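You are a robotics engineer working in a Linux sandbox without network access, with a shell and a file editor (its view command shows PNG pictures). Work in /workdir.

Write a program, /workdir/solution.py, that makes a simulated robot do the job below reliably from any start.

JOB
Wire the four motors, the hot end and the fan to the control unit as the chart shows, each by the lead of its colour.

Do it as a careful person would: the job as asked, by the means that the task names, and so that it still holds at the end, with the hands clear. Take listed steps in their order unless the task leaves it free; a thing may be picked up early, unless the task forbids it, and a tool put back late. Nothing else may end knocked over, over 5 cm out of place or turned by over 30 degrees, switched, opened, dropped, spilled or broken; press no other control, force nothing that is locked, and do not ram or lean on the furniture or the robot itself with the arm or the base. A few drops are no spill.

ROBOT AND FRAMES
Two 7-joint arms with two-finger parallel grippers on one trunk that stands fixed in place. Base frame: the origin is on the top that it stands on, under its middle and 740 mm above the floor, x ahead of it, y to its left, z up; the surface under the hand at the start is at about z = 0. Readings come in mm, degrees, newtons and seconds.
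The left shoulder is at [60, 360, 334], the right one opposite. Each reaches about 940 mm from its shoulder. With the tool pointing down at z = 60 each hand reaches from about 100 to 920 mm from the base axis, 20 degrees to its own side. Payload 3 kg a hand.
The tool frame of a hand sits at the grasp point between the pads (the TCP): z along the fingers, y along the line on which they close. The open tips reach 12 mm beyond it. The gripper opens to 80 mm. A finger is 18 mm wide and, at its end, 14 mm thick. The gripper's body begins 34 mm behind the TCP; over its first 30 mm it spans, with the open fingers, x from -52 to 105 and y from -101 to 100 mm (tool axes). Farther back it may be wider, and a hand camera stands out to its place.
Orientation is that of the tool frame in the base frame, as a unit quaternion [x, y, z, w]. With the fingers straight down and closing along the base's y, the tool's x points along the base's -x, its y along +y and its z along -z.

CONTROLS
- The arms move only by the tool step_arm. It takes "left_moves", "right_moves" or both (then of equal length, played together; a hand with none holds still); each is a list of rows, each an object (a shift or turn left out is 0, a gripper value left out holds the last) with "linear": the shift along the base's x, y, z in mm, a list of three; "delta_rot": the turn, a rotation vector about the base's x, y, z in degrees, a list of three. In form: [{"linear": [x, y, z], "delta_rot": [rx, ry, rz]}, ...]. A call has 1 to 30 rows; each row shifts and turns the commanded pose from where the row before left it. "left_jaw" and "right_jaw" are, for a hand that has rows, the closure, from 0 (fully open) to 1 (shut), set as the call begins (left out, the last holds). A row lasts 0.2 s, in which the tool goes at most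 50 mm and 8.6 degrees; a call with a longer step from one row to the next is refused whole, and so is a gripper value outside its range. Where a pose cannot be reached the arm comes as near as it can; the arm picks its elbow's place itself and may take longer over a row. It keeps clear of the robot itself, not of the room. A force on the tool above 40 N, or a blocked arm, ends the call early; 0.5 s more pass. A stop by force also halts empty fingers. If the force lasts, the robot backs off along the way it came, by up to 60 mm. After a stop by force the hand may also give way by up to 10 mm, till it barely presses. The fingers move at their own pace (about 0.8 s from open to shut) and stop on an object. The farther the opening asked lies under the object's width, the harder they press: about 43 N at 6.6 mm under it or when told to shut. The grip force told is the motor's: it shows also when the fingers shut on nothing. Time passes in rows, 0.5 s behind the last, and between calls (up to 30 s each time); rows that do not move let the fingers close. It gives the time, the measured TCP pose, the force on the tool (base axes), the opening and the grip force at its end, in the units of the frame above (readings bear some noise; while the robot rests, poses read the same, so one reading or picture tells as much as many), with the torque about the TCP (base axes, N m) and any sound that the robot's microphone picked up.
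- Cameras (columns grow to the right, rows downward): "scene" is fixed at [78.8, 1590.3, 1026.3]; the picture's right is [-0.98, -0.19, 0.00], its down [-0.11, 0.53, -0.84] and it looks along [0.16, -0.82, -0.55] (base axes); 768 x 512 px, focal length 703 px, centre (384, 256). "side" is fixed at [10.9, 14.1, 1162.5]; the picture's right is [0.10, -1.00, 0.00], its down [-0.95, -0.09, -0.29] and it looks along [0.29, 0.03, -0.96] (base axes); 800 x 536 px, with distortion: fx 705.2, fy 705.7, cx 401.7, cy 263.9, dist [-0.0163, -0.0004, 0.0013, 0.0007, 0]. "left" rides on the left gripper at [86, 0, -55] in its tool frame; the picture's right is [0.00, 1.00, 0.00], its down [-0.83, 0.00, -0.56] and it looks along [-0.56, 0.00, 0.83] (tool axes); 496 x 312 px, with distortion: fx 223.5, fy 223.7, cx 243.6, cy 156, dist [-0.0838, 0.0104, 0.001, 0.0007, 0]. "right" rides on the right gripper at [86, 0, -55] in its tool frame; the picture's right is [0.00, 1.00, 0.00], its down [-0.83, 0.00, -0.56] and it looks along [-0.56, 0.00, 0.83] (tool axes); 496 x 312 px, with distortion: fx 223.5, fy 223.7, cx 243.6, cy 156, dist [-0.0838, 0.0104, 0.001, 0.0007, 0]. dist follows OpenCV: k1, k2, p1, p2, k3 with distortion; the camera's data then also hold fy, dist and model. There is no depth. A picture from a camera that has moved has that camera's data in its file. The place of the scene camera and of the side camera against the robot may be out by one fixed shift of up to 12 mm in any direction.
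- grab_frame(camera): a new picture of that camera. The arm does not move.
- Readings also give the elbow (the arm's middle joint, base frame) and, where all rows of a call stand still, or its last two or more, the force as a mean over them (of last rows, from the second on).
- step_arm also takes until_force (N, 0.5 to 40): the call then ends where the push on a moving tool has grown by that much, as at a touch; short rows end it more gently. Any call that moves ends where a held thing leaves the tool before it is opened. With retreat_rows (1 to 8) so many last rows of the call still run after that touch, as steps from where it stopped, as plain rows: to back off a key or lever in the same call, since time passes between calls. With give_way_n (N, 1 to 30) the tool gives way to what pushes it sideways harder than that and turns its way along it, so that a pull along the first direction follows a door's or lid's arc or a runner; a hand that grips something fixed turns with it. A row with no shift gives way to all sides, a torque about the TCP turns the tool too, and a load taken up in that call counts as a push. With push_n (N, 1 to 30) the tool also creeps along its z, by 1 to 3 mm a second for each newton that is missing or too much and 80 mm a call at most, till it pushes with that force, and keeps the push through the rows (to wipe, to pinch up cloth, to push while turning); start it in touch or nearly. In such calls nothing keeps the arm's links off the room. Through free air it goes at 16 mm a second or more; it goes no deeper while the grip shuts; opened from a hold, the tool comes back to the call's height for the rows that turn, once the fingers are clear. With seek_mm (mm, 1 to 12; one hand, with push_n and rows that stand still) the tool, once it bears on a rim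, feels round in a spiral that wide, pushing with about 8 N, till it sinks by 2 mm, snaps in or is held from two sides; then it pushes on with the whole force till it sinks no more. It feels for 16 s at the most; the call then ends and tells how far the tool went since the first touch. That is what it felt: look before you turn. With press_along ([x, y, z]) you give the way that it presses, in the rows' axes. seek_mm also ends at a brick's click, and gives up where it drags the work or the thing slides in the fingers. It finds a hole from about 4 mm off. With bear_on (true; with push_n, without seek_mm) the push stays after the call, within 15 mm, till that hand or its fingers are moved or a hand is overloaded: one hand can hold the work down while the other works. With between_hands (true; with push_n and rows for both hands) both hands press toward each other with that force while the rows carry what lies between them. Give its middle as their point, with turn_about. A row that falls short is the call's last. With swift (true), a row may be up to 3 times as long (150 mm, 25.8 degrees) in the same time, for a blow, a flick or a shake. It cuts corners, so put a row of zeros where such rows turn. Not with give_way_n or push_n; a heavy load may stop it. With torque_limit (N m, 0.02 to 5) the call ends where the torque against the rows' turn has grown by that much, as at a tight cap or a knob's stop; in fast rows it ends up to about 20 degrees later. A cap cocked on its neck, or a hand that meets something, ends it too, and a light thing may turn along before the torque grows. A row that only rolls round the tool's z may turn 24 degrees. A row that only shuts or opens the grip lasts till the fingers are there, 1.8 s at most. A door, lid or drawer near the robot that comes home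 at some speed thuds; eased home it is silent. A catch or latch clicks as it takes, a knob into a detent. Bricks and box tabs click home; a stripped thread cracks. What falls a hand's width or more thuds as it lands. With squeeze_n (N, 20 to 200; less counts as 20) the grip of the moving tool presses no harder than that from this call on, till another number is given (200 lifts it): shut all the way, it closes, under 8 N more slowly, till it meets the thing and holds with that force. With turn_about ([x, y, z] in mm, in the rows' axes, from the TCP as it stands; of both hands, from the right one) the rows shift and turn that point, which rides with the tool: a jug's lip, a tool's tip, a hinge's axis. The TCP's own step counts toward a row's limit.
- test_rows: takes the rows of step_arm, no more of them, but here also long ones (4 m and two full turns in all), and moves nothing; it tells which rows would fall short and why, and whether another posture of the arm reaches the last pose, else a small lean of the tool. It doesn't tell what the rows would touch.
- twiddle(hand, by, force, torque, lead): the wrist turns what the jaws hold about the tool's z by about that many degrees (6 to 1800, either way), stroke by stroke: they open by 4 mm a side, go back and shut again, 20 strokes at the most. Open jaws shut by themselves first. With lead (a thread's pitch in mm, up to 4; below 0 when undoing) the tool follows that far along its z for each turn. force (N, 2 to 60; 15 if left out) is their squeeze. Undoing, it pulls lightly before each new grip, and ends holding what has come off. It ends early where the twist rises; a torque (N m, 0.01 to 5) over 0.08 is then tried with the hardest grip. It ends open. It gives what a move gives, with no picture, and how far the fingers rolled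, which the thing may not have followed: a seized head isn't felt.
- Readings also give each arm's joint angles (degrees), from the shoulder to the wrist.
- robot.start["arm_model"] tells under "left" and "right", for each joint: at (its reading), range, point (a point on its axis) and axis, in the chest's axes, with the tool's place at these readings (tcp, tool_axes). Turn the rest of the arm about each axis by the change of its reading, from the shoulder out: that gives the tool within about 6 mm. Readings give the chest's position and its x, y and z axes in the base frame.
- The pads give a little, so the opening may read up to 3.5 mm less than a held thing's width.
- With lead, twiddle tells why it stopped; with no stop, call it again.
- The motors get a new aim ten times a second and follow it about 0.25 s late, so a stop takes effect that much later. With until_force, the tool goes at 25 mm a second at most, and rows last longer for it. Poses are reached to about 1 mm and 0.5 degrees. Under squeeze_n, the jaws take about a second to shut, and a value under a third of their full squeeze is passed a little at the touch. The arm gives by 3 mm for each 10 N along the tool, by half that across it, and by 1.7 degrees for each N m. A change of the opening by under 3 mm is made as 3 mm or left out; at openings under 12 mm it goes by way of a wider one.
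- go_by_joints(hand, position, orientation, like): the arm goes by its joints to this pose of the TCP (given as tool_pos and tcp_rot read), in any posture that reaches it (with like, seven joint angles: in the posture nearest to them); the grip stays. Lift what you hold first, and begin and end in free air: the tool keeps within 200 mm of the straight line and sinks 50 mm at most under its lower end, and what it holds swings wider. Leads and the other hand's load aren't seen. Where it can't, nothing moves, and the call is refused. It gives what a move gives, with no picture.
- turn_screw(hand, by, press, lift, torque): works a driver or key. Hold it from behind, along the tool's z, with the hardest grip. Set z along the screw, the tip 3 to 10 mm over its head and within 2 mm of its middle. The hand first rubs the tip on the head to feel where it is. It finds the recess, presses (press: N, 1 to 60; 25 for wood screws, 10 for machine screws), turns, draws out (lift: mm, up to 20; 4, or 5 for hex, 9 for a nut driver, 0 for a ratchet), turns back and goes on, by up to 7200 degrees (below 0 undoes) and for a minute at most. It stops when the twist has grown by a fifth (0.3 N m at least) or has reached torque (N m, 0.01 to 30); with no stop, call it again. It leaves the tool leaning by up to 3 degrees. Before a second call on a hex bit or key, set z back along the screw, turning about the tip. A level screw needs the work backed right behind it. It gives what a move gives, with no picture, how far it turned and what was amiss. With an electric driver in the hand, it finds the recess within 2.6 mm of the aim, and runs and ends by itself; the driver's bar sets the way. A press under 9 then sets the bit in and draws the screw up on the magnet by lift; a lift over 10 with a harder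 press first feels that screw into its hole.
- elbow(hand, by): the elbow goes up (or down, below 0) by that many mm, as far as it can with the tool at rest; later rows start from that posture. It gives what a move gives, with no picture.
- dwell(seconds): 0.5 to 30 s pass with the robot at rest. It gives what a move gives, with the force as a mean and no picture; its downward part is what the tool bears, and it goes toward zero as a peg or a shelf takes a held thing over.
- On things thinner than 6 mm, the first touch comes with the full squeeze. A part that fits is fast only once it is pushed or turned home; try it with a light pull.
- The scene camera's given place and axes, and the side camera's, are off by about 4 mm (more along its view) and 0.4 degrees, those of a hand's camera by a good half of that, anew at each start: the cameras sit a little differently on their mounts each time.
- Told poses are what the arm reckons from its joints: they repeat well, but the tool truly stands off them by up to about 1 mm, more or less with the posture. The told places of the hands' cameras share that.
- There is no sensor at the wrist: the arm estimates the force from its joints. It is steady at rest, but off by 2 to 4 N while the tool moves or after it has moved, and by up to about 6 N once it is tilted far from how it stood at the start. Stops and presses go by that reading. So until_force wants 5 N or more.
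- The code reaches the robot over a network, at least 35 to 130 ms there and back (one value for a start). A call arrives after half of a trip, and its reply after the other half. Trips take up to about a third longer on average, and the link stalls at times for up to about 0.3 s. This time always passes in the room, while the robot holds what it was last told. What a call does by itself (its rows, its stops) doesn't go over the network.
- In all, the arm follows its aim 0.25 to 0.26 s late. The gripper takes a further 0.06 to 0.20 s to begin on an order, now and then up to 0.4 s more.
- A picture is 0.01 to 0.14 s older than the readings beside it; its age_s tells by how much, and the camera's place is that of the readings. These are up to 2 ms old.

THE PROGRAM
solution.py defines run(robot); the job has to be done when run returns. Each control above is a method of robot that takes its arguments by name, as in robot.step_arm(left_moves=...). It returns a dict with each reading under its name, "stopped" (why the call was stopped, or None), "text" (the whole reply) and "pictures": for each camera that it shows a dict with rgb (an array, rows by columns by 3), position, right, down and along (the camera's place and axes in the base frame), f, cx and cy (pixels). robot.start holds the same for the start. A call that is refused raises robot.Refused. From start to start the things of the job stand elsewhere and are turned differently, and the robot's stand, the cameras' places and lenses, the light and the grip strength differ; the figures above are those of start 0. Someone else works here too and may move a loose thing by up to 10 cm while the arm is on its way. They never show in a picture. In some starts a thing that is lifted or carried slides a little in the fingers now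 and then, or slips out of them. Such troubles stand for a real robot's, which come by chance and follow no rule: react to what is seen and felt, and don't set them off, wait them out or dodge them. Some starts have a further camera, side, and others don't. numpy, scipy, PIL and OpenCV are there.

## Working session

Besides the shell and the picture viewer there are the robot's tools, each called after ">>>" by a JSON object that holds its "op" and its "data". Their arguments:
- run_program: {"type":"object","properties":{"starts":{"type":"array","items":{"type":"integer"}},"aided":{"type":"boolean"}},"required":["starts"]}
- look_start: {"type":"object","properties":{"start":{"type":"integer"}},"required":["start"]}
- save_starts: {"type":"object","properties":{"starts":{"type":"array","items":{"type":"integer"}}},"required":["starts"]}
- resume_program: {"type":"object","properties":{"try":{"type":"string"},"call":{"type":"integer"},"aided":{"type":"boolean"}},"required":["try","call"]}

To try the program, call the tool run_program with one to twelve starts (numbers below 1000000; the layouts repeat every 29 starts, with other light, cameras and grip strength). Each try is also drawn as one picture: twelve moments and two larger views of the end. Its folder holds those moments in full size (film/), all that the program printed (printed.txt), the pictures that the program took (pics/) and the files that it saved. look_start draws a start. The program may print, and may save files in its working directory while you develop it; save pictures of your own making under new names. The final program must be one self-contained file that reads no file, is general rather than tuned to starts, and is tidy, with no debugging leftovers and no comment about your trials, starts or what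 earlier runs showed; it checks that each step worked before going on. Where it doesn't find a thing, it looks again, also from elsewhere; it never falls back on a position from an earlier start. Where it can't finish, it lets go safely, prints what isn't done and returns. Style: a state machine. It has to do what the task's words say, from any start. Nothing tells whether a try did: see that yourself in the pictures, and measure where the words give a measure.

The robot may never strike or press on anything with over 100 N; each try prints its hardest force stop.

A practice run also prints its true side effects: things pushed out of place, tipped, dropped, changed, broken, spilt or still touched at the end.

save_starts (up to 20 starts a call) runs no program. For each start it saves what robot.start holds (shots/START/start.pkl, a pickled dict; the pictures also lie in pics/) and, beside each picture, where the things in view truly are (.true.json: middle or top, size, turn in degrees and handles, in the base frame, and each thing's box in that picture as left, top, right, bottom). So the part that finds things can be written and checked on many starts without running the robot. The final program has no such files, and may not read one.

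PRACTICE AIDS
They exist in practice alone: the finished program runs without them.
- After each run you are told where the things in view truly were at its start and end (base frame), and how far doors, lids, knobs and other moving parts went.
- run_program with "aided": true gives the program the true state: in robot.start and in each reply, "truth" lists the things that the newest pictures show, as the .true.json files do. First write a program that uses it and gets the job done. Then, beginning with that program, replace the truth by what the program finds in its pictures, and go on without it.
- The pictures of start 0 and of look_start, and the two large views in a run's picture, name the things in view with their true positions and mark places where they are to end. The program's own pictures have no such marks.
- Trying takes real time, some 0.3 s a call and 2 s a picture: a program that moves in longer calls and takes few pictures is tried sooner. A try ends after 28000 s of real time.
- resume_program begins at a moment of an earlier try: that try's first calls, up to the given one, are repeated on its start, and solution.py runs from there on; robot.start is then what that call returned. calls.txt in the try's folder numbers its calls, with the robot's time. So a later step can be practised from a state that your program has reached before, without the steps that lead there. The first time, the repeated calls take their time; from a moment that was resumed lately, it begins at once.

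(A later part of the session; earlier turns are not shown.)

View /workdir/view/a.png

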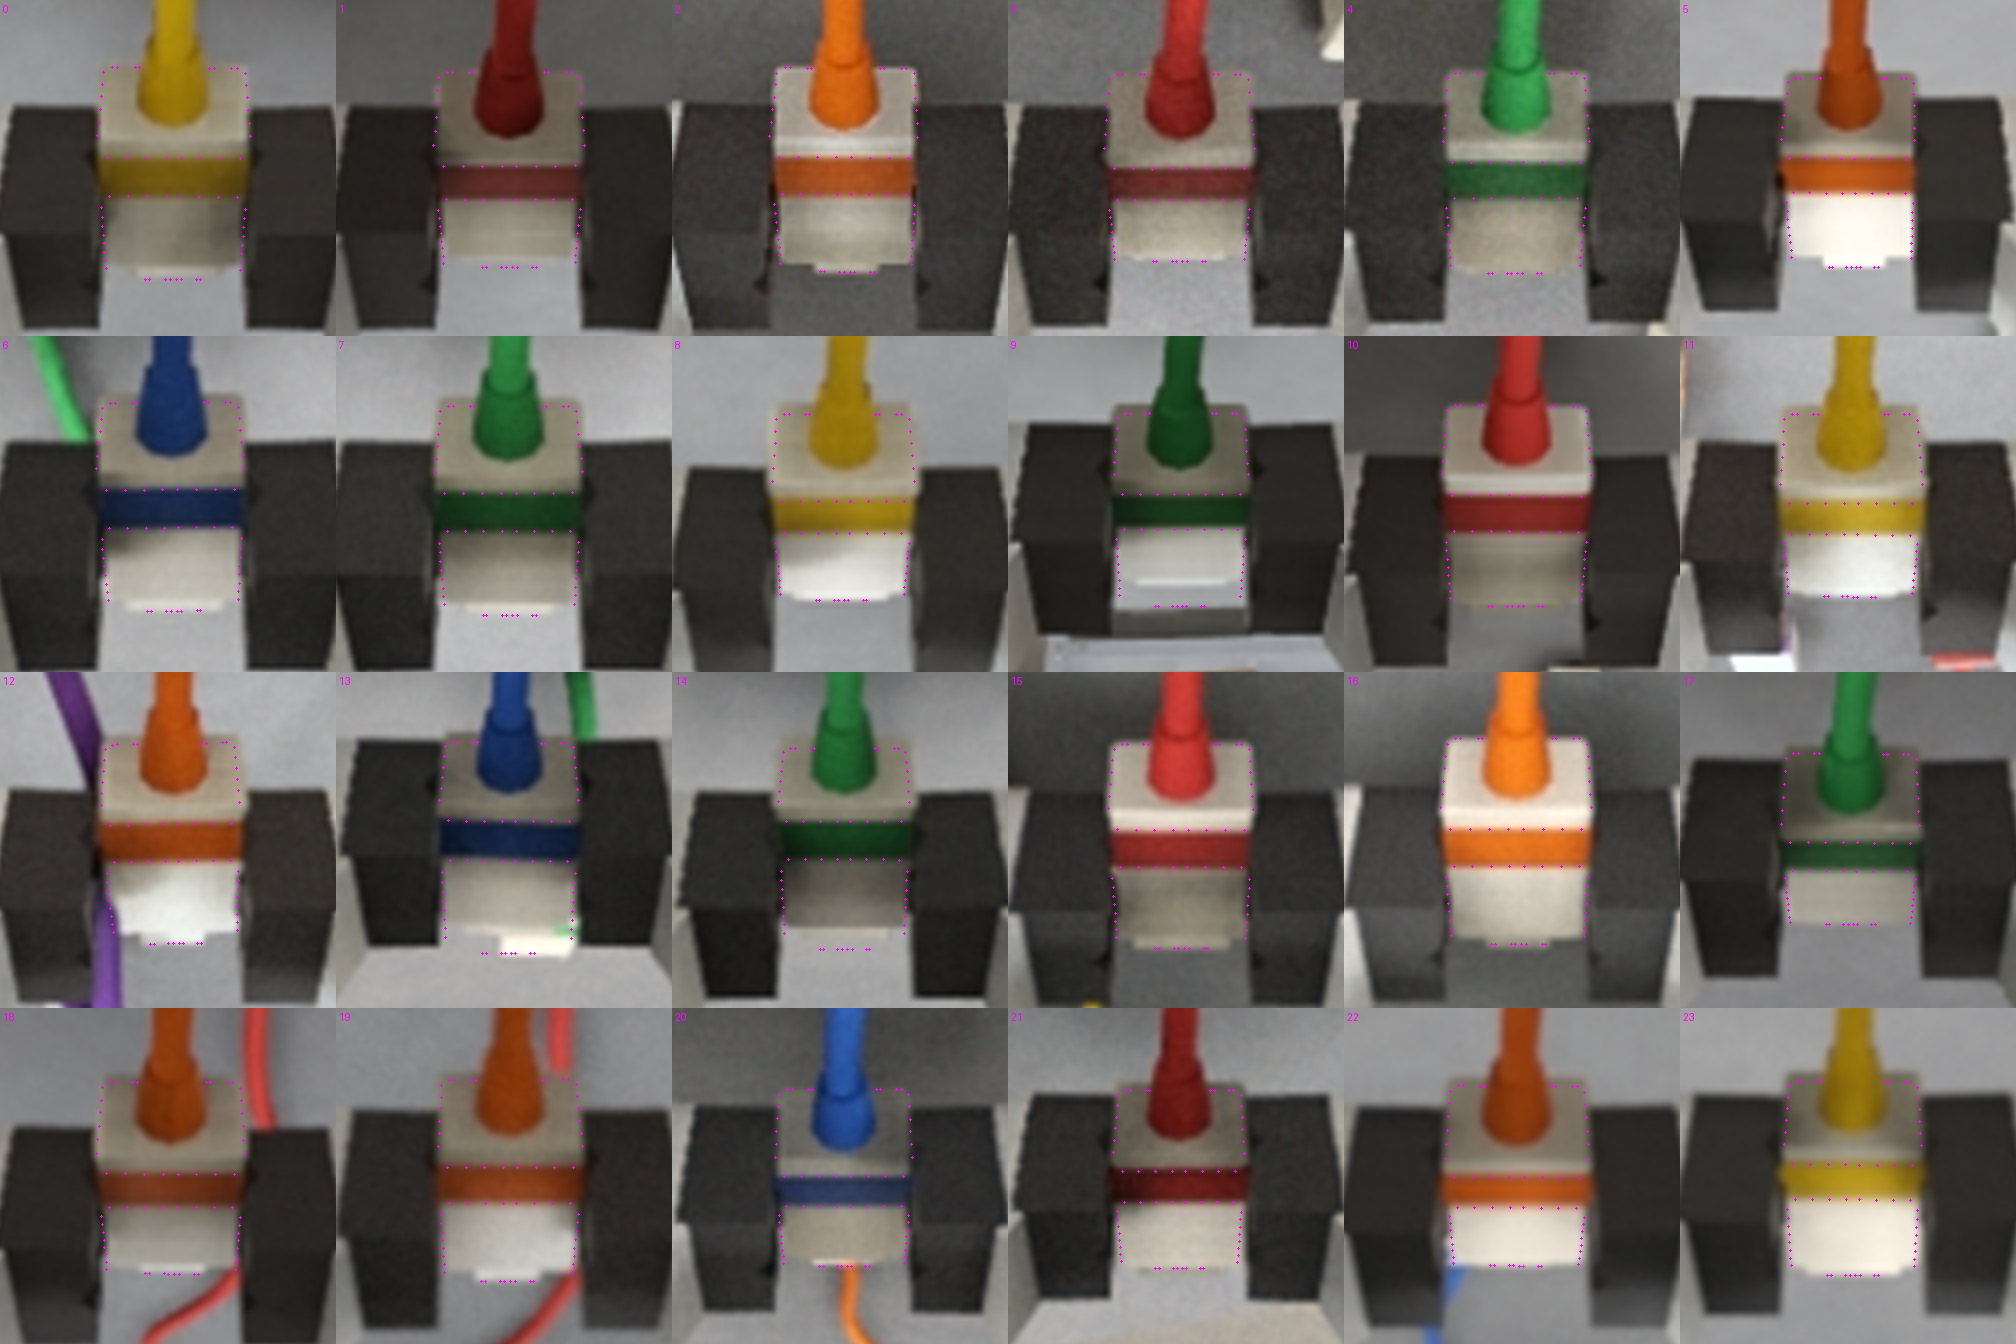

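```bash
cd /workdir; ls; ls dev dev/parts runs; cat dev/parts/10_geometry.py
```

```text
dev
pics
runs
shots
solution.py
start0
view
dev:
base.py
data.py
emu.py
exp_collect.py
geo.py
kin.py
parts
sheet.py
stats.py
t_detect.py
t_fit.py
t_held.py

dev/parts:
10_geometry.py
20_arm.py
30_view.py
32_fit.py
34_plugs.py
exp_common.py

runs:
002_start1
004_start0
005_start0
006_start0
007_start0
008_start0
009_start0
010_start0
011_start1
011_start10
011_start17
011_start20
011_start22
011_start23
011_start27
011_start28
011_start3
011_start4
011_start6
011_start9
"""Wire the four motors, the hot end and the fan of the test rig to its control unit.

Lengths are in mm and angles in degrees. A yaw is the direction in which a plug's tongue
points, or in which the hand would push a plug that it holds; 0 is the base's x.
"""
from collections import namedtuple

import cv2
import numpy as np
from scipy import ndimage, optimize
from scipy.sparse import csr_matrix
from scipy.sparse.csgraph import dijkstra
from scipy.spatial import cKDTree
from scipy.spatial.transform import Rotation

# --------------------------------------------------------------------------- the job

# The wiring chart: a lead's hue, the places of its two sockets along the rig (measured from
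# the control unit's middle), the width of its tongues and the hand on its device's side.
Wire = namedtuple('Wire', 'name hue device unit tongue hand')
CHART = {
    'red': Wire('motor X', 2, 150, 80, 12, 'left'),
    'green': Wire('motor Y', 133, 310, 48, 12, 'left'),
    'blue': Wire('motor Z', 220, 230, 16, 12, 'left'),
    'yellow': Wire('motor E', 50, -230, -16, 12, 'right'),
    'orange': Wire('hot end', 24, -310, -48, 8, 'right'),
    'purple': Wire('fan', 272, -150, -80, 8, 'right'),
}
COLOURS = list(CHART)
SIDES = {'left': 1, 'right': -1}

SOCKET_Z = 37.0                 # height of the sockets' middles
PLUG_Z = 5.5                    # height of the middle of a plug that lies flat
PLUG_HALF = np.array([12.0, 8.0, 5.5])
TONGUE = 8.0                    # length of a plug's tongue
UP = np.array([0.0, 0.0, 1.0])


class Setback(Exception):
    """A step did not work out."""


# --------------------------------------------------------------------------- geometry

def turn(yaw=0.0, pitch=0.0, roll=0.0):
    """The axes of a thing that points along yaw, with its nose raised by pitch."""
    (cy, cp, cr), (sy, sp, sr) = (f(np.radians([yaw, pitch, roll])) for f in (np.cos, np.sin))
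    return (np.array([[cy, -sy, 0], [sy, cy, 0], [0, 0, 1]])
            @ np.array([[cp, 0, -sp], [0, 1, 0], [sp, 0, cp]])
            @ np.array([[1, 0, 0], [0, cr, -sr], [0, sr, cr]]))


def ahead(yaw):
    return np.array([np.cos(np.radians(yaw)), np.sin(np.radians(yaw)), 0.0])


def bearing(vector):
    return np.degrees(np.arctan2(vector[1], vector[0]))


def unwrap(angle, near=0.0):
    return (angle - near + 180) % 360 - 180 + near


def at_height(point, z):
    return np.array([point[0], point[1], z], float)


def span(a, b):
    """Distance over the table."""
    return float(np.hypot(a[0] - b[0], a[1] - b[1]))


def lattice(*ranges):
    """All combinations of the given coordinates, as rows."""
    return np.stack(np.meshgrid(*ranges, indexing='ij'), -1).reshape(-1, len(ranges)).astype(float)


class Pose(namedtuple('Pose', 'p yaw tilt', defaults=(0.0, 0.0))):
    """A pose of the tool: fingers down, camera behind, finger tips swung forward by tilt."""

    @property
    def axes(self):
        return turn(self.yaw, self.tilt) * [-1, 1, -1]

    def shifted(self, shift):
        return self._replace(p=self.p + shift)

    def toward(self, other, share):
        return Pose(*(a + share * (b - a) for a, b in zip(self, other)))


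class Rig:
    """The rig and what stands round it. Its origin is on the table under the middle of the
    control unit's sockets; x leads into the sockets."""

    HALF_LENGTH = 368
    WALL = -620
    # Boxes as x from, x to, y from, y to, top: plate, unit, devices, pulleys, fan, hot end.
    BOXES = np.array(
        [(4, 90, -HALF_LENGTH, HALF_LENGTH, 20), (0, 90, -104, 104, 61)]
        + [(0, 60, w.device - 22, w.device + 22, 61) for w in CHART.values()]
        + [(20, 38, w.device - 12, w.device + 12, 81) for w in CHART.values() if w.tongue == 12]
        + [(39, 56, -172, -128, 101), (29, 56, -324, -296, 103)], float)

    def __init__(self, x, y, yaw):
        self.origin, self.yaw, self.axes = np.array([x, y, 0.0]), yaw, turn(yaw)

    def world(self, local):
        return np.asarray(local, float) @ self.axes.T + self.origin

    def local(self, points):
        return (np.asarray(points, float) - self.origin) @ self.axes

    def socket(self, colour, end):
        return self.world([0, getattr(CHART[colour], end), SOCKET_Z])

    def touches(self, points, margin):
        """Does a point come within margin of the rig, the chart behind it or the wall?"""
        x, y, z = self.local(points).T[:, :, None]
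        x0, x1, y0, y1, top = self.BOXES.T
        rig = (x > x0 - margin) & (x < x1 + margin) & (y > y0 - margin) & (y < y1 + margin) \
            & (z < top + margin)
        chart = (x > 80 + 0.35 * z - margin) & (abs(y) < 340) & (z < 320)
        return bool(rig.any() or chart.any() or (y < self.WALL + 15 + margin).any())
```

```bash
cd /workdir; cat dev/parts/20_arm.py dev/parts/30_view.py
```

```text
# --------------------------------------------------------------------------- the arms

class Arm:
    """An arm with its hand: a model to try moves on, and the moves themselves."""

    # Points on the hand's outside, in the tool frame: fingers, body, motor block, camera, wrist.
    HULL = np.vstack([
        lattice([-9, 9], [-27, -9, 9, 27], [12, -12]),
        lattice([-22, 0, 22], np.linspace(-101, 101, 15), [-34]),
        lattice([-30, 30], [-101, 101], [-90]),
        lattice([-52, -37], [-16, 0, 16], [-44]),
        lattice([60, 85, 105], [-24, 0, 24], [-38]),
        lattice([-60, 60], [-60, 60], [-150, -300])])
    STILL = [{'linear': [0, 0, 0]}]

    def __init__(self, robot, name):
        self.robot, self.name, self.side = robot, name, SIDES[name]
        self.reading = robot.start
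        self.rig = None
        model, chest = robot.start['arm_model'][name], np.array(robot.start['chest position'])
        self.rest = np.array(model['at'])
        self.limits = np.array(model['range']).T
        self.pivots = np.array(model['point']) + chest
        self.hinges = np.array(model['axis']) / np.linalg.norm(model['axis'], axis=1)[:, None]
        self.rest_tcp = np.array(model['tcp']) + chest
        self.rest_axes = np.array(model['tool_axes']).T
        self.shoulder = self.pivots[0]

    # ---- readings

    def read(self, what):
        return self.reading[f'{self.name}_{what}']

    @property
    def joints(self):
        return np.array(self.read('joint angles'))

    @property
    def axes(self):
        return Rotation.from_quat(self.read('tcp_rot')).as_matrix()

    @property
    def pose(self):
        p, axes = np.array(self.read('tool_pos')), self.axes
        yaw = unwrap(bearing(axes[:, 1]) - 90, self.easy_yaw(p))
        return Pose(p, yaw, np.degrees(np.arctan2(axes[:, 2] @ ahead(yaw), -axes[2, 2])))

    # ---- the model

    def easy_yaw(self, p):
        """The yaw at p with the wrist in the middle of its range."""
        return bearing(p - self.shoulder) + self.side * self.limits[:, 6].mean()

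    def chain(self, joints):
        """The tool's place and axes and the joints' places and axes in this posture."""
        turns = Rotation.from_rotvec(self.hinges * np.radians(joints - self.rest)[:, None])
        axes, shift, pivots, hinges = np.eye(3), np.zeros(3), [], []
        for pivot, hinge, rotation in zip(self.pivots, self.hinges, turns.as_matrix()):
            pivots.append(axes @ pivot + shift)
            hinges.append(axes @ hinge)
            shift = shift + axes @ (pivot - rotation @ pivot)
            axes = axes @ rotation
        return axes @ self.rest_tcp + shift, axes @ self.rest_axes, np.array(pivots), np.array(hinges)

    def follow(self, joints, pose, rounds=3):
        """The nearest posture with the tool at pose, or None if that is out of range."""
        goal = pose.axes
        for _ in range(rounds):
            tcp, axes, pivots, hinges = self.chain(joints)
            jacobian = np.vstack([np.cross(hinges, tcp - pivots).T / 1000, hinges.T])
            error = np.r_[(pose.p - tcp) / 1000, Rotation.from_matrix(goal @ axes.T).as_rotvec()]
            step = np.degrees(jacobian.T @ np.linalg.solve(jacobian @ jacobian.T + 1e-6 * np.eye(6), error))
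            joints = joints + step * min(1.0, 25 / max(abs(step).max(), 1e-9))
            if abs(step).max() < 0.5:
                break
        inside = (joints > self.limits[0] + 3).all() and (joints < self.limits[1] - 3).all()
        return joints if inside and abs(step).max() < 3 and joints[3] > 45 else None

    def posture(self, pose):
        """A posture for pose with the elbow up, or None."""
        azimuth = bearing(pose.p - self.shoulder)
        seed = np.array([-self.side * azimuth, 0, 0, 140, 0, 40, self.side * (pose.yaw - azimuth)])
        return self.follow(seed, pose, rounds=15)

    def is_free(self, joints, margin):
        """Does the arm keep off the rig, the chart, the wall and the post between the arms?"""
        if joints is None:
            return False
        tcp, axes, pivots, _ = self.chain(joints)
        hull = tcp + self.HULL @ axes.T
        if ((hull[:, 0] < 85 + margin) & (abs(hull[:, 1]) < 60 + margin)).any():
            return False
        return self.rig is None or not (self.rig.touches(hull, margin)
                                        or self.rig.local(pivots[3:])[:, 1].min() < Rig.WALL + 105)

    @staticmethod
    def steps(start, poses, stride):
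        """Poses a row apart, in straight lines from start through poses."""
        out = []
        for pose in poses:
            count = max(np.linalg.norm(pose.p - start.p) / stride,
                        np.hypot(pose.yaw - start.yaw, pose.tilt - start.tilt) / 7.5)
            count = int(count) + 1
            out += [start.toward(pose, (k + 1) / count) for k in range(count)]
            start = pose
        return out

    def can_glide(self, poses, margin=4.0):
        """Can the tool start at the first pose and go through the others in straight lines?"""
        joints = self.posture(poses[0])
        for pose in [poses[0]] + self.steps(poses[0], poses[1:], 45):
            if joints is not None:
                joints = self.follow(joints, pose)
            if not self.is_free(joints, margin):
                return False
        return True

    def route(self, joints, start, goal, depth=2):
        """Stations (pose, posture) between which the arm can go by its joints, or None."""
        end = self.posture(goal)
        if not self.is_free(end, 2):
            return None
        if all(self.is_free(joints + share * (end - joints), 8) for share in np.linspace(0.1, 0.9, 9)):
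            return [(goal, end)]
        if depth:
            middle = start.toward(goal, 0.5)
            outward = max(0.0, 330 - span(middle.p, self.shoulder))
            middle = middle.shifted(outward * ahead(bearing(middle.p - self.shoulder)) + 30 * UP)
            first = self.route(joints, start, middle, depth - 1)
            second = first and self.route(first[-1][1], middle, goal, depth - 1)
            if second:
                return first + second
        return None

    # ---- moves

    def call(self, control, **arguments):
        try:
            self.reading = getattr(self.robot, control)(**arguments)
        except self.robot.Refused as refusal:
            raise Setback(f'the {self.name} arm refused a move: {refusal}') from None
        return self.reading

    def play(self, rows, **options):
        return self.call('step_arm', **{f'{self.name}_moves': rows}, **options)

    def check_arrival(self, pose):
        if self.reading['stopped'] or np.linalg.norm(self.pose.p - pose.p) > 8:
            raise Setback(f'the {self.name} arm did not arrive: {self.reading["stopped"] or "out of reach"}')

    def travel(self, pose):
        """Go to pose through free air, and end in a fresh posture."""
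        stations = self.route(self.joints, self.pose, pose)
        if stations is None:
            raise Setback(f'the {self.name} arm has no free way')
        for station, joints in stations:
            self.call('go_by_joints', hand=self.name, position=station.p.tolist(), like=joints.tolist(),
                      orientation=Rotation.from_matrix(station.axes).as_quat().tolist())
            self.check_arrival(station)

    def glide(self, *poses, stride=45.0, until_force=None):
        """Go through poses in straight lines. With until_force, tell whether a touch ended it."""
        rows, p, axes = [], self.pose.p, self.axes
        for pose in self.steps(self.pose, poses, stride):
            rows.append({'linear': (pose.p - p).tolist(),
                         'delta_rot': Rotation.from_matrix(pose.axes @ axes.T).as_rotvec(degrees=True).tolist()})
            p, axes = pose.p, pose.axes
        options = {'until_force': until_force} if until_force else {}
        for first in range(0, len(rows), 30):
            if self.play(rows[first:first + 30], **options)['stopped']:
                break
        if until_force and self.reading['stopped']:
            return True
        self.check_arrival(poses[-1])
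        return False

    def grip(self, opening):
        """Drive the jaws to this opening and tell where they stopped."""
        self.play(self.STILL, **{f'{self.name}_jaw': 1 - opening / 80})
        return self.read('width')


# --------------------------------------------------------------------------- seeing

class View:
    """A hand camera's picture, white-balanced, and the map from the room into it."""

    def __init__(self, picture, shift=0.0):
        self.origin = np.array(picture['position']) + shift
        self.axes = np.array([picture['right'], picture['down'], picture['along']])
        self.focus = np.array([picture['f'], picture.get('fy', picture['f'])])
        self.centre = np.array([picture['cx'], picture['cy']])
        self.dist = picture.get('dist', [0] * 5)
        rgb = picture['rgb'].astype(np.float32) + 1
        pixels = rgb[::4, ::4].reshape(-1, 3)
        grey = pixels[(pixels.min(1) > 0.7 * pixels.max(1)) & (pixels.max(1) < 240)]
        cast = np.median(grey / grey.mean(1, keepdims=True), axis=0) if len(grey) else 1
        self.rgb = (rgb / cast).astype(np.float32)
        self.white = self.rgb.min(2)
        hue = cv2.cvtColor(self.rgb / 255, cv2.COLOR_RGB2HSV)[..., 0]
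        off = abs(unwrap(hue - np.array([wire.hue for wire in CHART.values()])[:, None, None]))
        strength = np.clip((self.rgb.max(2) - self.white) / (self.rgb.max(2) + 20) - 0.1, 0, 1)
        self.tints = dict(zip(COLOURS, ((off == off.min(0)) * (off < 25) * strength).astype(np.float32)))
        # Glare shifts the hue of a plug's band, so bands are matched more loosely than cables.
        self.bands = dict(zip(COLOURS, ((off < 38) * strength).astype(np.float32)))
        self.size = np.array(self.white.shape[::-1])
        self.finger_row = self.centre[1] + 0.26 * self.focus[1]

    def project(self, points):
        local = (points - self.origin) @ self.axes.T
        depth = np.maximum(local[..., 2], 1e-3)
        x, y = (np.clip(local[..., k] / depth, -1.8, 1.8) for k in (0, 1))
        k1, k2, p1, p2, k3 = self.dist
        r2 = x * x + y * y
        gain = 1 + r2 * (k1 + r2 * (k2 + r2 * k3))
        bent = np.stack([x * gain + 2 * p1 * x * y + p2 * (r2 + 2 * x * x),
                         y * gain + p1 * (r2 + 2 * y * y) + 2 * p2 * x * y], -1)
        return bent * self.focus + self.centre

    def shows(self, points):
        """Which points lie in the picture, clear of the part that the fingers may hide?"""
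        pixel = self.project(points)
        return ((pixel > 2) & (pixel < [self.size[0] - 3, self.finger_row])).all(-1)

    def sample(self, image, points):
        """The image's values at a two-dimensional array of points in the room."""
        pixel = self.project(points).astype(np.float32)
        return cv2.remap(image, pixel[..., 0], pixel[..., 1], cv2.INTER_LINEAR, borderMode=cv2.BORDER_REPLICATE)


def spot_unit(view):
    """Find the control unit by its row of white labels. Gives (match from 0 to 1, Rig)."""
    cell, top = 2.0, 59.0
    x, y = np.meshgrid(np.arange(4, 70, cell), np.arange(-104, 105, cell), indexing='ij')
    labels = (abs(x - 21.5) < 11.5) & (abs(y) < 96) & (abs((y % 32) - 16) < 15)
    template = cv2.GaussianBlur(labels.astype(np.float32), (0, 0), 0.8)
    xs, ys = np.arange(-250, 250, cell), np.arange(-450, 450, cell)
    grid = lattice(xs, ys, [top]).reshape(len(xs), len(ys), 3)
    best = (0.0, None)
    for yaw in range(-12, 13, 2):
        points = grid @ turn(yaw).T + at_height(view.origin, 0)
        flat = np.where(view.shows(points), view.sample(view.white, points), 120).astype(np.float32)
        match = cv2.matchTemplate(flat, template, cv2.TM_CCOEFF_NORMED)
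        row, column = np.unravel_index(match.argmax(), match.shape)
        if match[row, column] > best[0]:
            origin = points[row, column] - turn(yaw) @ [x[0, 0], y[0, 0], 0]
            best = (float(match[row, column]), Rig(origin[0], origin[1], yaw))
    return best
```

```bash
cd /workdir; cat dev/parts/32_fit.py dev/parts/34_plugs.py; cat dev/parts/exp_common.py dev/exp_collect.py dev/data.py
```

```text
def edges(*lines):
    """Points along lines, each given as (one end, other end, the way to its bright side)."""
    points, ways = [], []
    for start, end, way in lines:
        count = max(2, int(np.linalg.norm(np.subtract(end, start)) / 1.5))
        points += list(np.linspace(start, end, count))
        ways += [way] * count
    return np.array([points, ways], float)


def mirrored(model):
    """An edge model together with its mirror image in y."""
    return np.concatenate([model, model * [1, -1, 1]], axis=1)


def edge_match(view, image, model, places, axes, blur, scale=40.0):
    """How well the model's edges show in the image, for each of many poses of the model."""
    points = places[:, None] + model[0] @ axes.transpose(0, 2, 1)
    ways = model[1] @ axes.transpose(0, 2, 1)
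    rays = points - view.origin
    distance = np.linalg.norm(rays, axis=2, keepdims=True)
    across = np.sqrt(np.maximum(1 - ((rays * ways).sum(2, keepdims=True) / distance) ** 2, 0.1))
    step = ways * blur * distance / view.focus[0] / across
    rise = view.sample(image, points + step) - view.sample(image, points - step)
    return (rise / (abs(rise) + scale)).mean(1)


def search(score, guess, spread, rounds=12, count=300):
    """Maximise score(candidates, blur) near guess, from a coarse blur to a fine one."""
    random = np.random.default_rng(0)
    mean, scatter = np.array(guess, float), np.diag(np.square(spread))
    for blur in np.geomspace(3.0, 0.9, rounds):
        candidates = random.multivariate_normal(mean, scatter, count)
        best = candidates[np.argsort(score(candidates, blur))[-count // 8:]]
        mean, scatter = best.mean(0), 0.85 * np.cov(best.T) + 0.3 * scatter
    return mean, float(score(mean[None], 1.2)[0])


def fit_mount(view, tcp, axes, opening):
    """How far the camera sits off its told place, in the tool frame, judged by the pads."""
    y = opening / 2 + 9.3
    pads = mirrored(edges(([9, y, -4], [9, y, 9], [0, 1, 0]),
                          ([8, y - 1, -5], [-8, y - 1, -5], [0, 1, 0]),
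                          ([9, y - 8, 10.3], [9, y - 1, 10.3], [0, 0, 1])))

    def score(shifts, blur):
        return edge_match(view, view.white, pads, tcp - shifts @ axes.T, np.tile(axes, (len(shifts), 1, 1)), blur)

    return search(score, [0, 0, 0], [2.5, 2.5, 2.5])


def turns(yaws, pitches=0.0, rolls=0.0):
    """As turn, for arrays of angles."""
    angles = np.stack(np.broadcast_arrays(yaws, -pitches, rolls), -1)
    return Rotation.from_euler('ZYX', angles, degrees=True).as_matrix()


def fit_rig(views, rig):
    """Refine the rig's place on the rims of the empty sockets. Gives (match, Rig)."""
    rims = []
    for wire in CHART.values():
        y, z = wire.tongue / 2 + 0.8, 3.0
        rim = mirrored(edges(([0, y, 1 - z], [0, y, z - 1], [0, 1, 0]), ([0, 1, z], [0, y - 1, z], [0, 0, 1]),
                             ([0, 1, -z], [0, y - 1, -z], [0, 0, -1]),
                             ([0, 11, -7], [0, 11, 7], [0, -1, 0])))
        rims += [rim + [[[0, place, SOCKET_Z]], [[0, 0, 0]]] for place in (wire.device, wire.unit)]
    rims = np.concatenate(rims, axis=1)
    seen = [rims[:, view.shows(rig.world(rims[0])) & (abs(rig.local(view.origin)[1] - rims[0, :, 1]) < 130)]
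            for view in views]

    def score(poses, blur):
        return np.mean([edge_match(view, view.white, model, poses * [1, 1, 0], turns(poses[:, 2]), blur)
                        for view, model in zip(views, seen)], axis=0)

    place, match = search(score, [*rig.origin[:2], rig.yaw], [3, 4, 1])
    return match, Rig(*place)


Plug = namedtuple('Plug', 'colour p yaw match pitch roll', defaults=(0.0, 0.0))


def evenly(signs):
    """A mean over the last axis that is low where any one of the signs is missing."""
    return np.exp(np.log(np.clip(signs, 0.01, 1)).mean(-1))


def distinct(plugs):
    """The best of these sightings first, without repeats of the same plug."""
    kept = []
    for plug in sorted(plugs, key=lambda plug: -plug.match):
        if all(span(plug.p, other.p) > (28 if plug.colour == other.colour else 12) for other in kept):
            kept.append(plug)
    return kept


def spot_plugs(view, middle, reach, colours=COLOURS):
    """Plugs on the table within reach (x, y) of middle: a pale body, a band, a cable behind."""
    xs, ys = (np.arange(m - r - 30, m + r + 30) for m, r in zip(middle, reach))
    tops = lattice(xs, ys, [2 * PLUG_Z]).reshape(len(xs), len(ys), 3)
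    white = view.sample(view.white, tops)
    shown = view.shows(tops)
    pale = cv2.dilate(cv2.blur(white, (7, 7)), np.ones((15, 15))) > 1.12 * cv2.blur(white, (61, 61))
    usable = np.zeros_like(pale)
    usable[30:-30:2, 30:-30:2] = (pale & ndimage.minimum_filter(shown, 21))[30:-30:2, 30:-30:2]
    yaws = np.arange(-180, 180, 10.0)
    spin = turns(yaws)[:, :2, :2]

    def probe(image, cells, points):
        """The image at points given from the band's middle, for every cell and yaw."""
        offsets = np.rint(np.einsum('aij,pj->api', spin, points)).astype(int)
        return image[cells[:, 0, None, None] + offsets[..., 0], cells[:, 1, None, None] + offsets[..., 1]]

    plugs = []
    for colour in colours:
        stripe = view.sample(view.bands[colour], tops)
        tint = cv2.dilate(view.sample(view.tints[colour], tops), np.ones((5, 5)))
        cells = np.argwhere(usable & (stripe > 0.06))
        if not len(cells):
            continue
        table = np.median(probe(white, cells, lattice([0, 8, 16, 24], [-15, 15])), axis=2, keepdims=True)
        body = evenly(probe(white, cells, np.vstack([lattice([8, 13], [-5, 0, 5]), [[18, 0], [23, 0]]])) / table - 1)
        band = evenly(probe(stripe, cells, lattice([0], [-6, -2, 2, 6]))
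                      - probe(stripe, cells, lattice([8], [-6, -2, 2, 6])).mean(2, keepdims=True))
        cable = evenly(probe(tint, cells, lattice([-12, -17, -22], [0])))
        runs_on = probe(tint, cells, np.array([22 * ahead(a)[:2] for a in range(-110, 111, 20)])).max(2)
        match = np.cbrt(body * band * cable) * (cable > 0.04) * (1 - 0.5 * np.minimum(runs_on / cable, 1))
        while match.max() > 0.1:
            cell, way = np.unravel_index(match.argmax(), match.shape)
            p = at_height(tops[tuple(cells[cell])], PLUG_Z) + 6.5 * ahead(yaws[way])
            plugs.append(Plug(colour, p, yaws[way], float(match.max())))
            match[np.hypot(*(cells - cells[cell]).T) < 26] = 0
    return distinct(plugs)


# A plug's edges in its own frame, as seen from behind and above: the pale body's and the band's.
BODY_EDGES = mirrored(edges(
    ([-9.7, 0.8, 5.5], [-9.7, 7, 5.5], [-1, 0, 0]), ([-3.1, 0.8, 5.5], [-3.1, 7, 5.5], [1, 0, 0]),
    ([-1, 8, 5.5], [11, 8, 5.5], [0, -1, 0]), ([-12, 8, -4.5], [-12, 8, 4.5], [0, -1, 0]),
    ([-12, 4, -5.3], [-12, 7.1, -5.3], [0, 0, 1]), ([-12, 4.5, -5.3], [-12, 6.5, -5.3], [0, 0, 1]),
    ([19.1, 0.4, 1.8], [19.1, 3.5, 1.8], [-1, 0, 0]), ([19.1, 1, 1.8], [19.1, 3, 1.8], [-1, 0, 0])))
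BAND_EDGES = mirrored(edges(
    ([-9.5, 0.8, 5.5], [-9.5, 7, 5.5], [1, 0, 0]), ([-3.2, 0.8, 5.5], [-3.2, 7, 5.5], [-1, 0, 0]),
    ([-9, 8.1, 5.5], [-4, 8.1, 5.5], [0, -1, 0]), ([-19, 3.1, 0], [-13, 3.1, 0], [0, -1, 0])))


def plug_match(view, colour, places, axes, blur):
    return (0.6 * edge_match(view, view.white, BODY_EDGES, places, axes, blur)
            + 0.4 * edge_match(view, view.bands[colour], BAND_EDGES, places, axes, blur, scale=0.15))


def fit_plug(views, plug):
    """Refine a plug's pose from views taken behind and above it."""
    def score(poses, blur):
        axes = turns(*poses[:, 3:].T)
        lean = np.square(poses[:, 4:] / 60).sum(1) + np.square((poses[:, 2] - PLUG_Z) / 50)
        return np.mean([plug_match(view, plug.colour, poses[:, :3], axes, blur) for view in views], 0) - lean

    found, match = search(score, [*plug.p, plug.yaw, 0, 0], [2.5, 2.5, 1.5, 6, 4, 4], rounds=16)
    return Plug(plug.colour, found[:3], found[3], match, *found[4:])


def fit_held(view, colour, tcp, frame, offset, pitch):
    """A held plug's pose in the hand's upright frame (x ahead, z up), from a guess of it."""
    def score(poses, blur):
        lean = np.square(poses[:, 1] / 12) + np.square(poses[:, 3] / 40) + np.square((poses[:, 4] - pitch) / 80)
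        return plug_match(view, colour, tcp + poses[:, :3] @ frame.T, frame @ turns(poses[:, 3], poses[:, 4]), blur) - lean

    found, match = search(score, [*offset, 0, pitch], [3, 0.7, 2.5, 1.5, 7], rounds=18, count=400)
    return Plug(colour, found[:3], found[3], match, found[4])


import pickle, time
_n=[0]
def snap(arm, tag, cam=None, extra=None):
    cam=cam or arm.name
    r=arm.robot.grab_frame(camera=cam)
    d={'pic':r['pictures'][cam],'truth':r.get('truth'),'hand':arm.name,'tag':tag,'extra':extra,
       'state':{k:v for k,v in arm.reading.items() if k not in('pictures','truth','arm_model')}}
    pickle.dump(d,open(f'd{_n[0]:03d}_{tag}.pkl','wb')); _n[0]+=1
    return d
def things(d):
    t=d['truth']; return t['things'] if isinstance(t,dict) else t
def show(arm,tag):
    l=arm.reading; p=arm.pose
    print(tag,l['time_s'],arm.name,p.p,round(p.yaw,1),round(p.tilt,1),'F',arm.read('ft_force'),'w',arm.read('width'),arm.joints,(l['stopped'] or '')[:60],l.get('heard',''))

def run(robot):
    t0=time.time()
    A={h:Arm(robot,h) for h in SIDES}; rng=np.random.default_rng(int(abs(robot.start['left_tool_pos'][0])*10))
    found=[]
    for h,a in A.items():
        a.glide(a.pose.shifted(70*UP))
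    for h,a in A.items():
        a.travel(Pose(np.array([500.,250*a.side,340]),0,-34)); d=snap(a,'first'); found.append(spot_unit(View(d['pic'])))
    print([(round(s,2),r.origin,r.yaw) for s,r in found]); rig=max(found,key=lambda f:f[0])[1]
    for a in A.values(): a.rig=rig
    home={h:Pose(rig.world([-36,290*a.side,330]),0,-34) for h,a in A.items()}
    for h,a in A.items():
        a.travel(home[h]); d=snap(a,'survey')
    for h,a in A.items():
        for y in (230,40):
            a.travel(Pose(rig.world([-20,y*a.side,130]),0,0)); a.glide(Pose(rig.world([-20,y*a.side,100]),0,0)); d=snap(a,'rig'); a.glide(a.pose.shifted(30*UP))
        done=0
        cands=[t for t in things(d) if t['name'].endswith('plug')]
        cands.sort(key=lambda t:-t['foot_top_z'][1]+rng.random()*3)
        for t in cands:
            c=np.array(t['centre'])
            if a.side*(c[1]-rig.origin[1])<-40 or done>=2: continue
            t=min([u for u in things(d) if u['name']==t['name']],key=lambda u:span(u['centre'],c)); c=np.array(t['centre'])
            yaw=unwrap(t['yaw']+90,a.easy_yaw(c)); g=rng.uniform(1,9); tilt=rng.choice([0,0,6]); z=rng.uniform(15.5,18)
            P=lambda zz:Pose(at_height(c-g*ahead(yaw),zz),yaw,tilt)
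            if not a.can_glide([P(130),P(z)]): continue
            try:
                a.travel(P(130)); a.grip(26); snap(a,'pre130',extra=t)
                a.glide(P(50)); snap(a,'pre50',extra=t)
                a.glide(P(z+10)); a.glide(P(z),stride=5); a.grip(0); show(a,'grasp'); snap(a,'grasp',extra=t)
                a.glide(P(60)); snap(a,'held',extra=t); a.glide(P(z+1),stride=20); a.grip(26); a.glide(P(130)); d=snap(a,'after',extra=t)
                done+=1
            except Setback as e:
                print(e); a.grip(26); a.glide(a.pose.shifted(100*UP))
        a.grip(80); a.travel(home[h])
    print('real',time.time()-t0,a.reading['time_s'])
import pickle,glob,sys,re,numpy as np,importlib.util
from scipy.spatial.transform import Rotation
sys.path.insert(0,'/workdir/dev')
from sheet import *
np.set_printoptions(precision=2,suppress=True,linewidth=200)
def lib():
    src=''.join(open(f).read() for f in sorted(glob.glob('/workdir/dev/parts/[0-9]*.py')))
    open('/tmp/sol.py','w').write(src)
    spec=importlib.util.spec_from_file_location('sol','/tmp/sol.py'); m=importlib.util.module_from_spec(spec); sys.modules['sol']=m; spec.loader.exec_module(m); return m
def data(run,tag='*',start='*'):
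    for f in sorted(glob.glob(f'/workdir/runs/{run}_start{start}/d*_{tag}.pkl'),key=lambda f:(int(re.search(r'start(\d+)',f).group(1)),f)):
        d=pickle.load(open(f,'rb')); d['file']=f; d['start']=int(re.search(r'start(\d+)',f).group(1)); h=d['hand']; st=d['state']
        d['p']=np.array(st[h+'_tool_pos']); d['R']=Rotation.from_quat(st[h+'_tcp_rot']).as_matrix(); d['w']=st[h+'_width']
        yield d
def things(d):
    t=d['truth']; return t['things'] if isinstance(t,dict) else t
_M={}
def mounts(S,run='011'):
    import collections,os
    R=collections.defaultdict(list)
    for d in data(run):
        if d['tag'] in('first','survey'): R[d['start'],d['hand']].append(S.fit_mount(S.View(d['pic']),d['p'],d['R'],d['w'])[0])
    for k,v in R.items(): _M[k]=np.mean(v,0)
    return _M
def view(S,d): return S.View(d['pic'],d['R']@_M[d['start'],d['hand']])
def cam(d):
    c=dict(d['pic']); c['position']=np.array(c['position'])+d['R']@_M[d['start'],d['hand']]; return c
```

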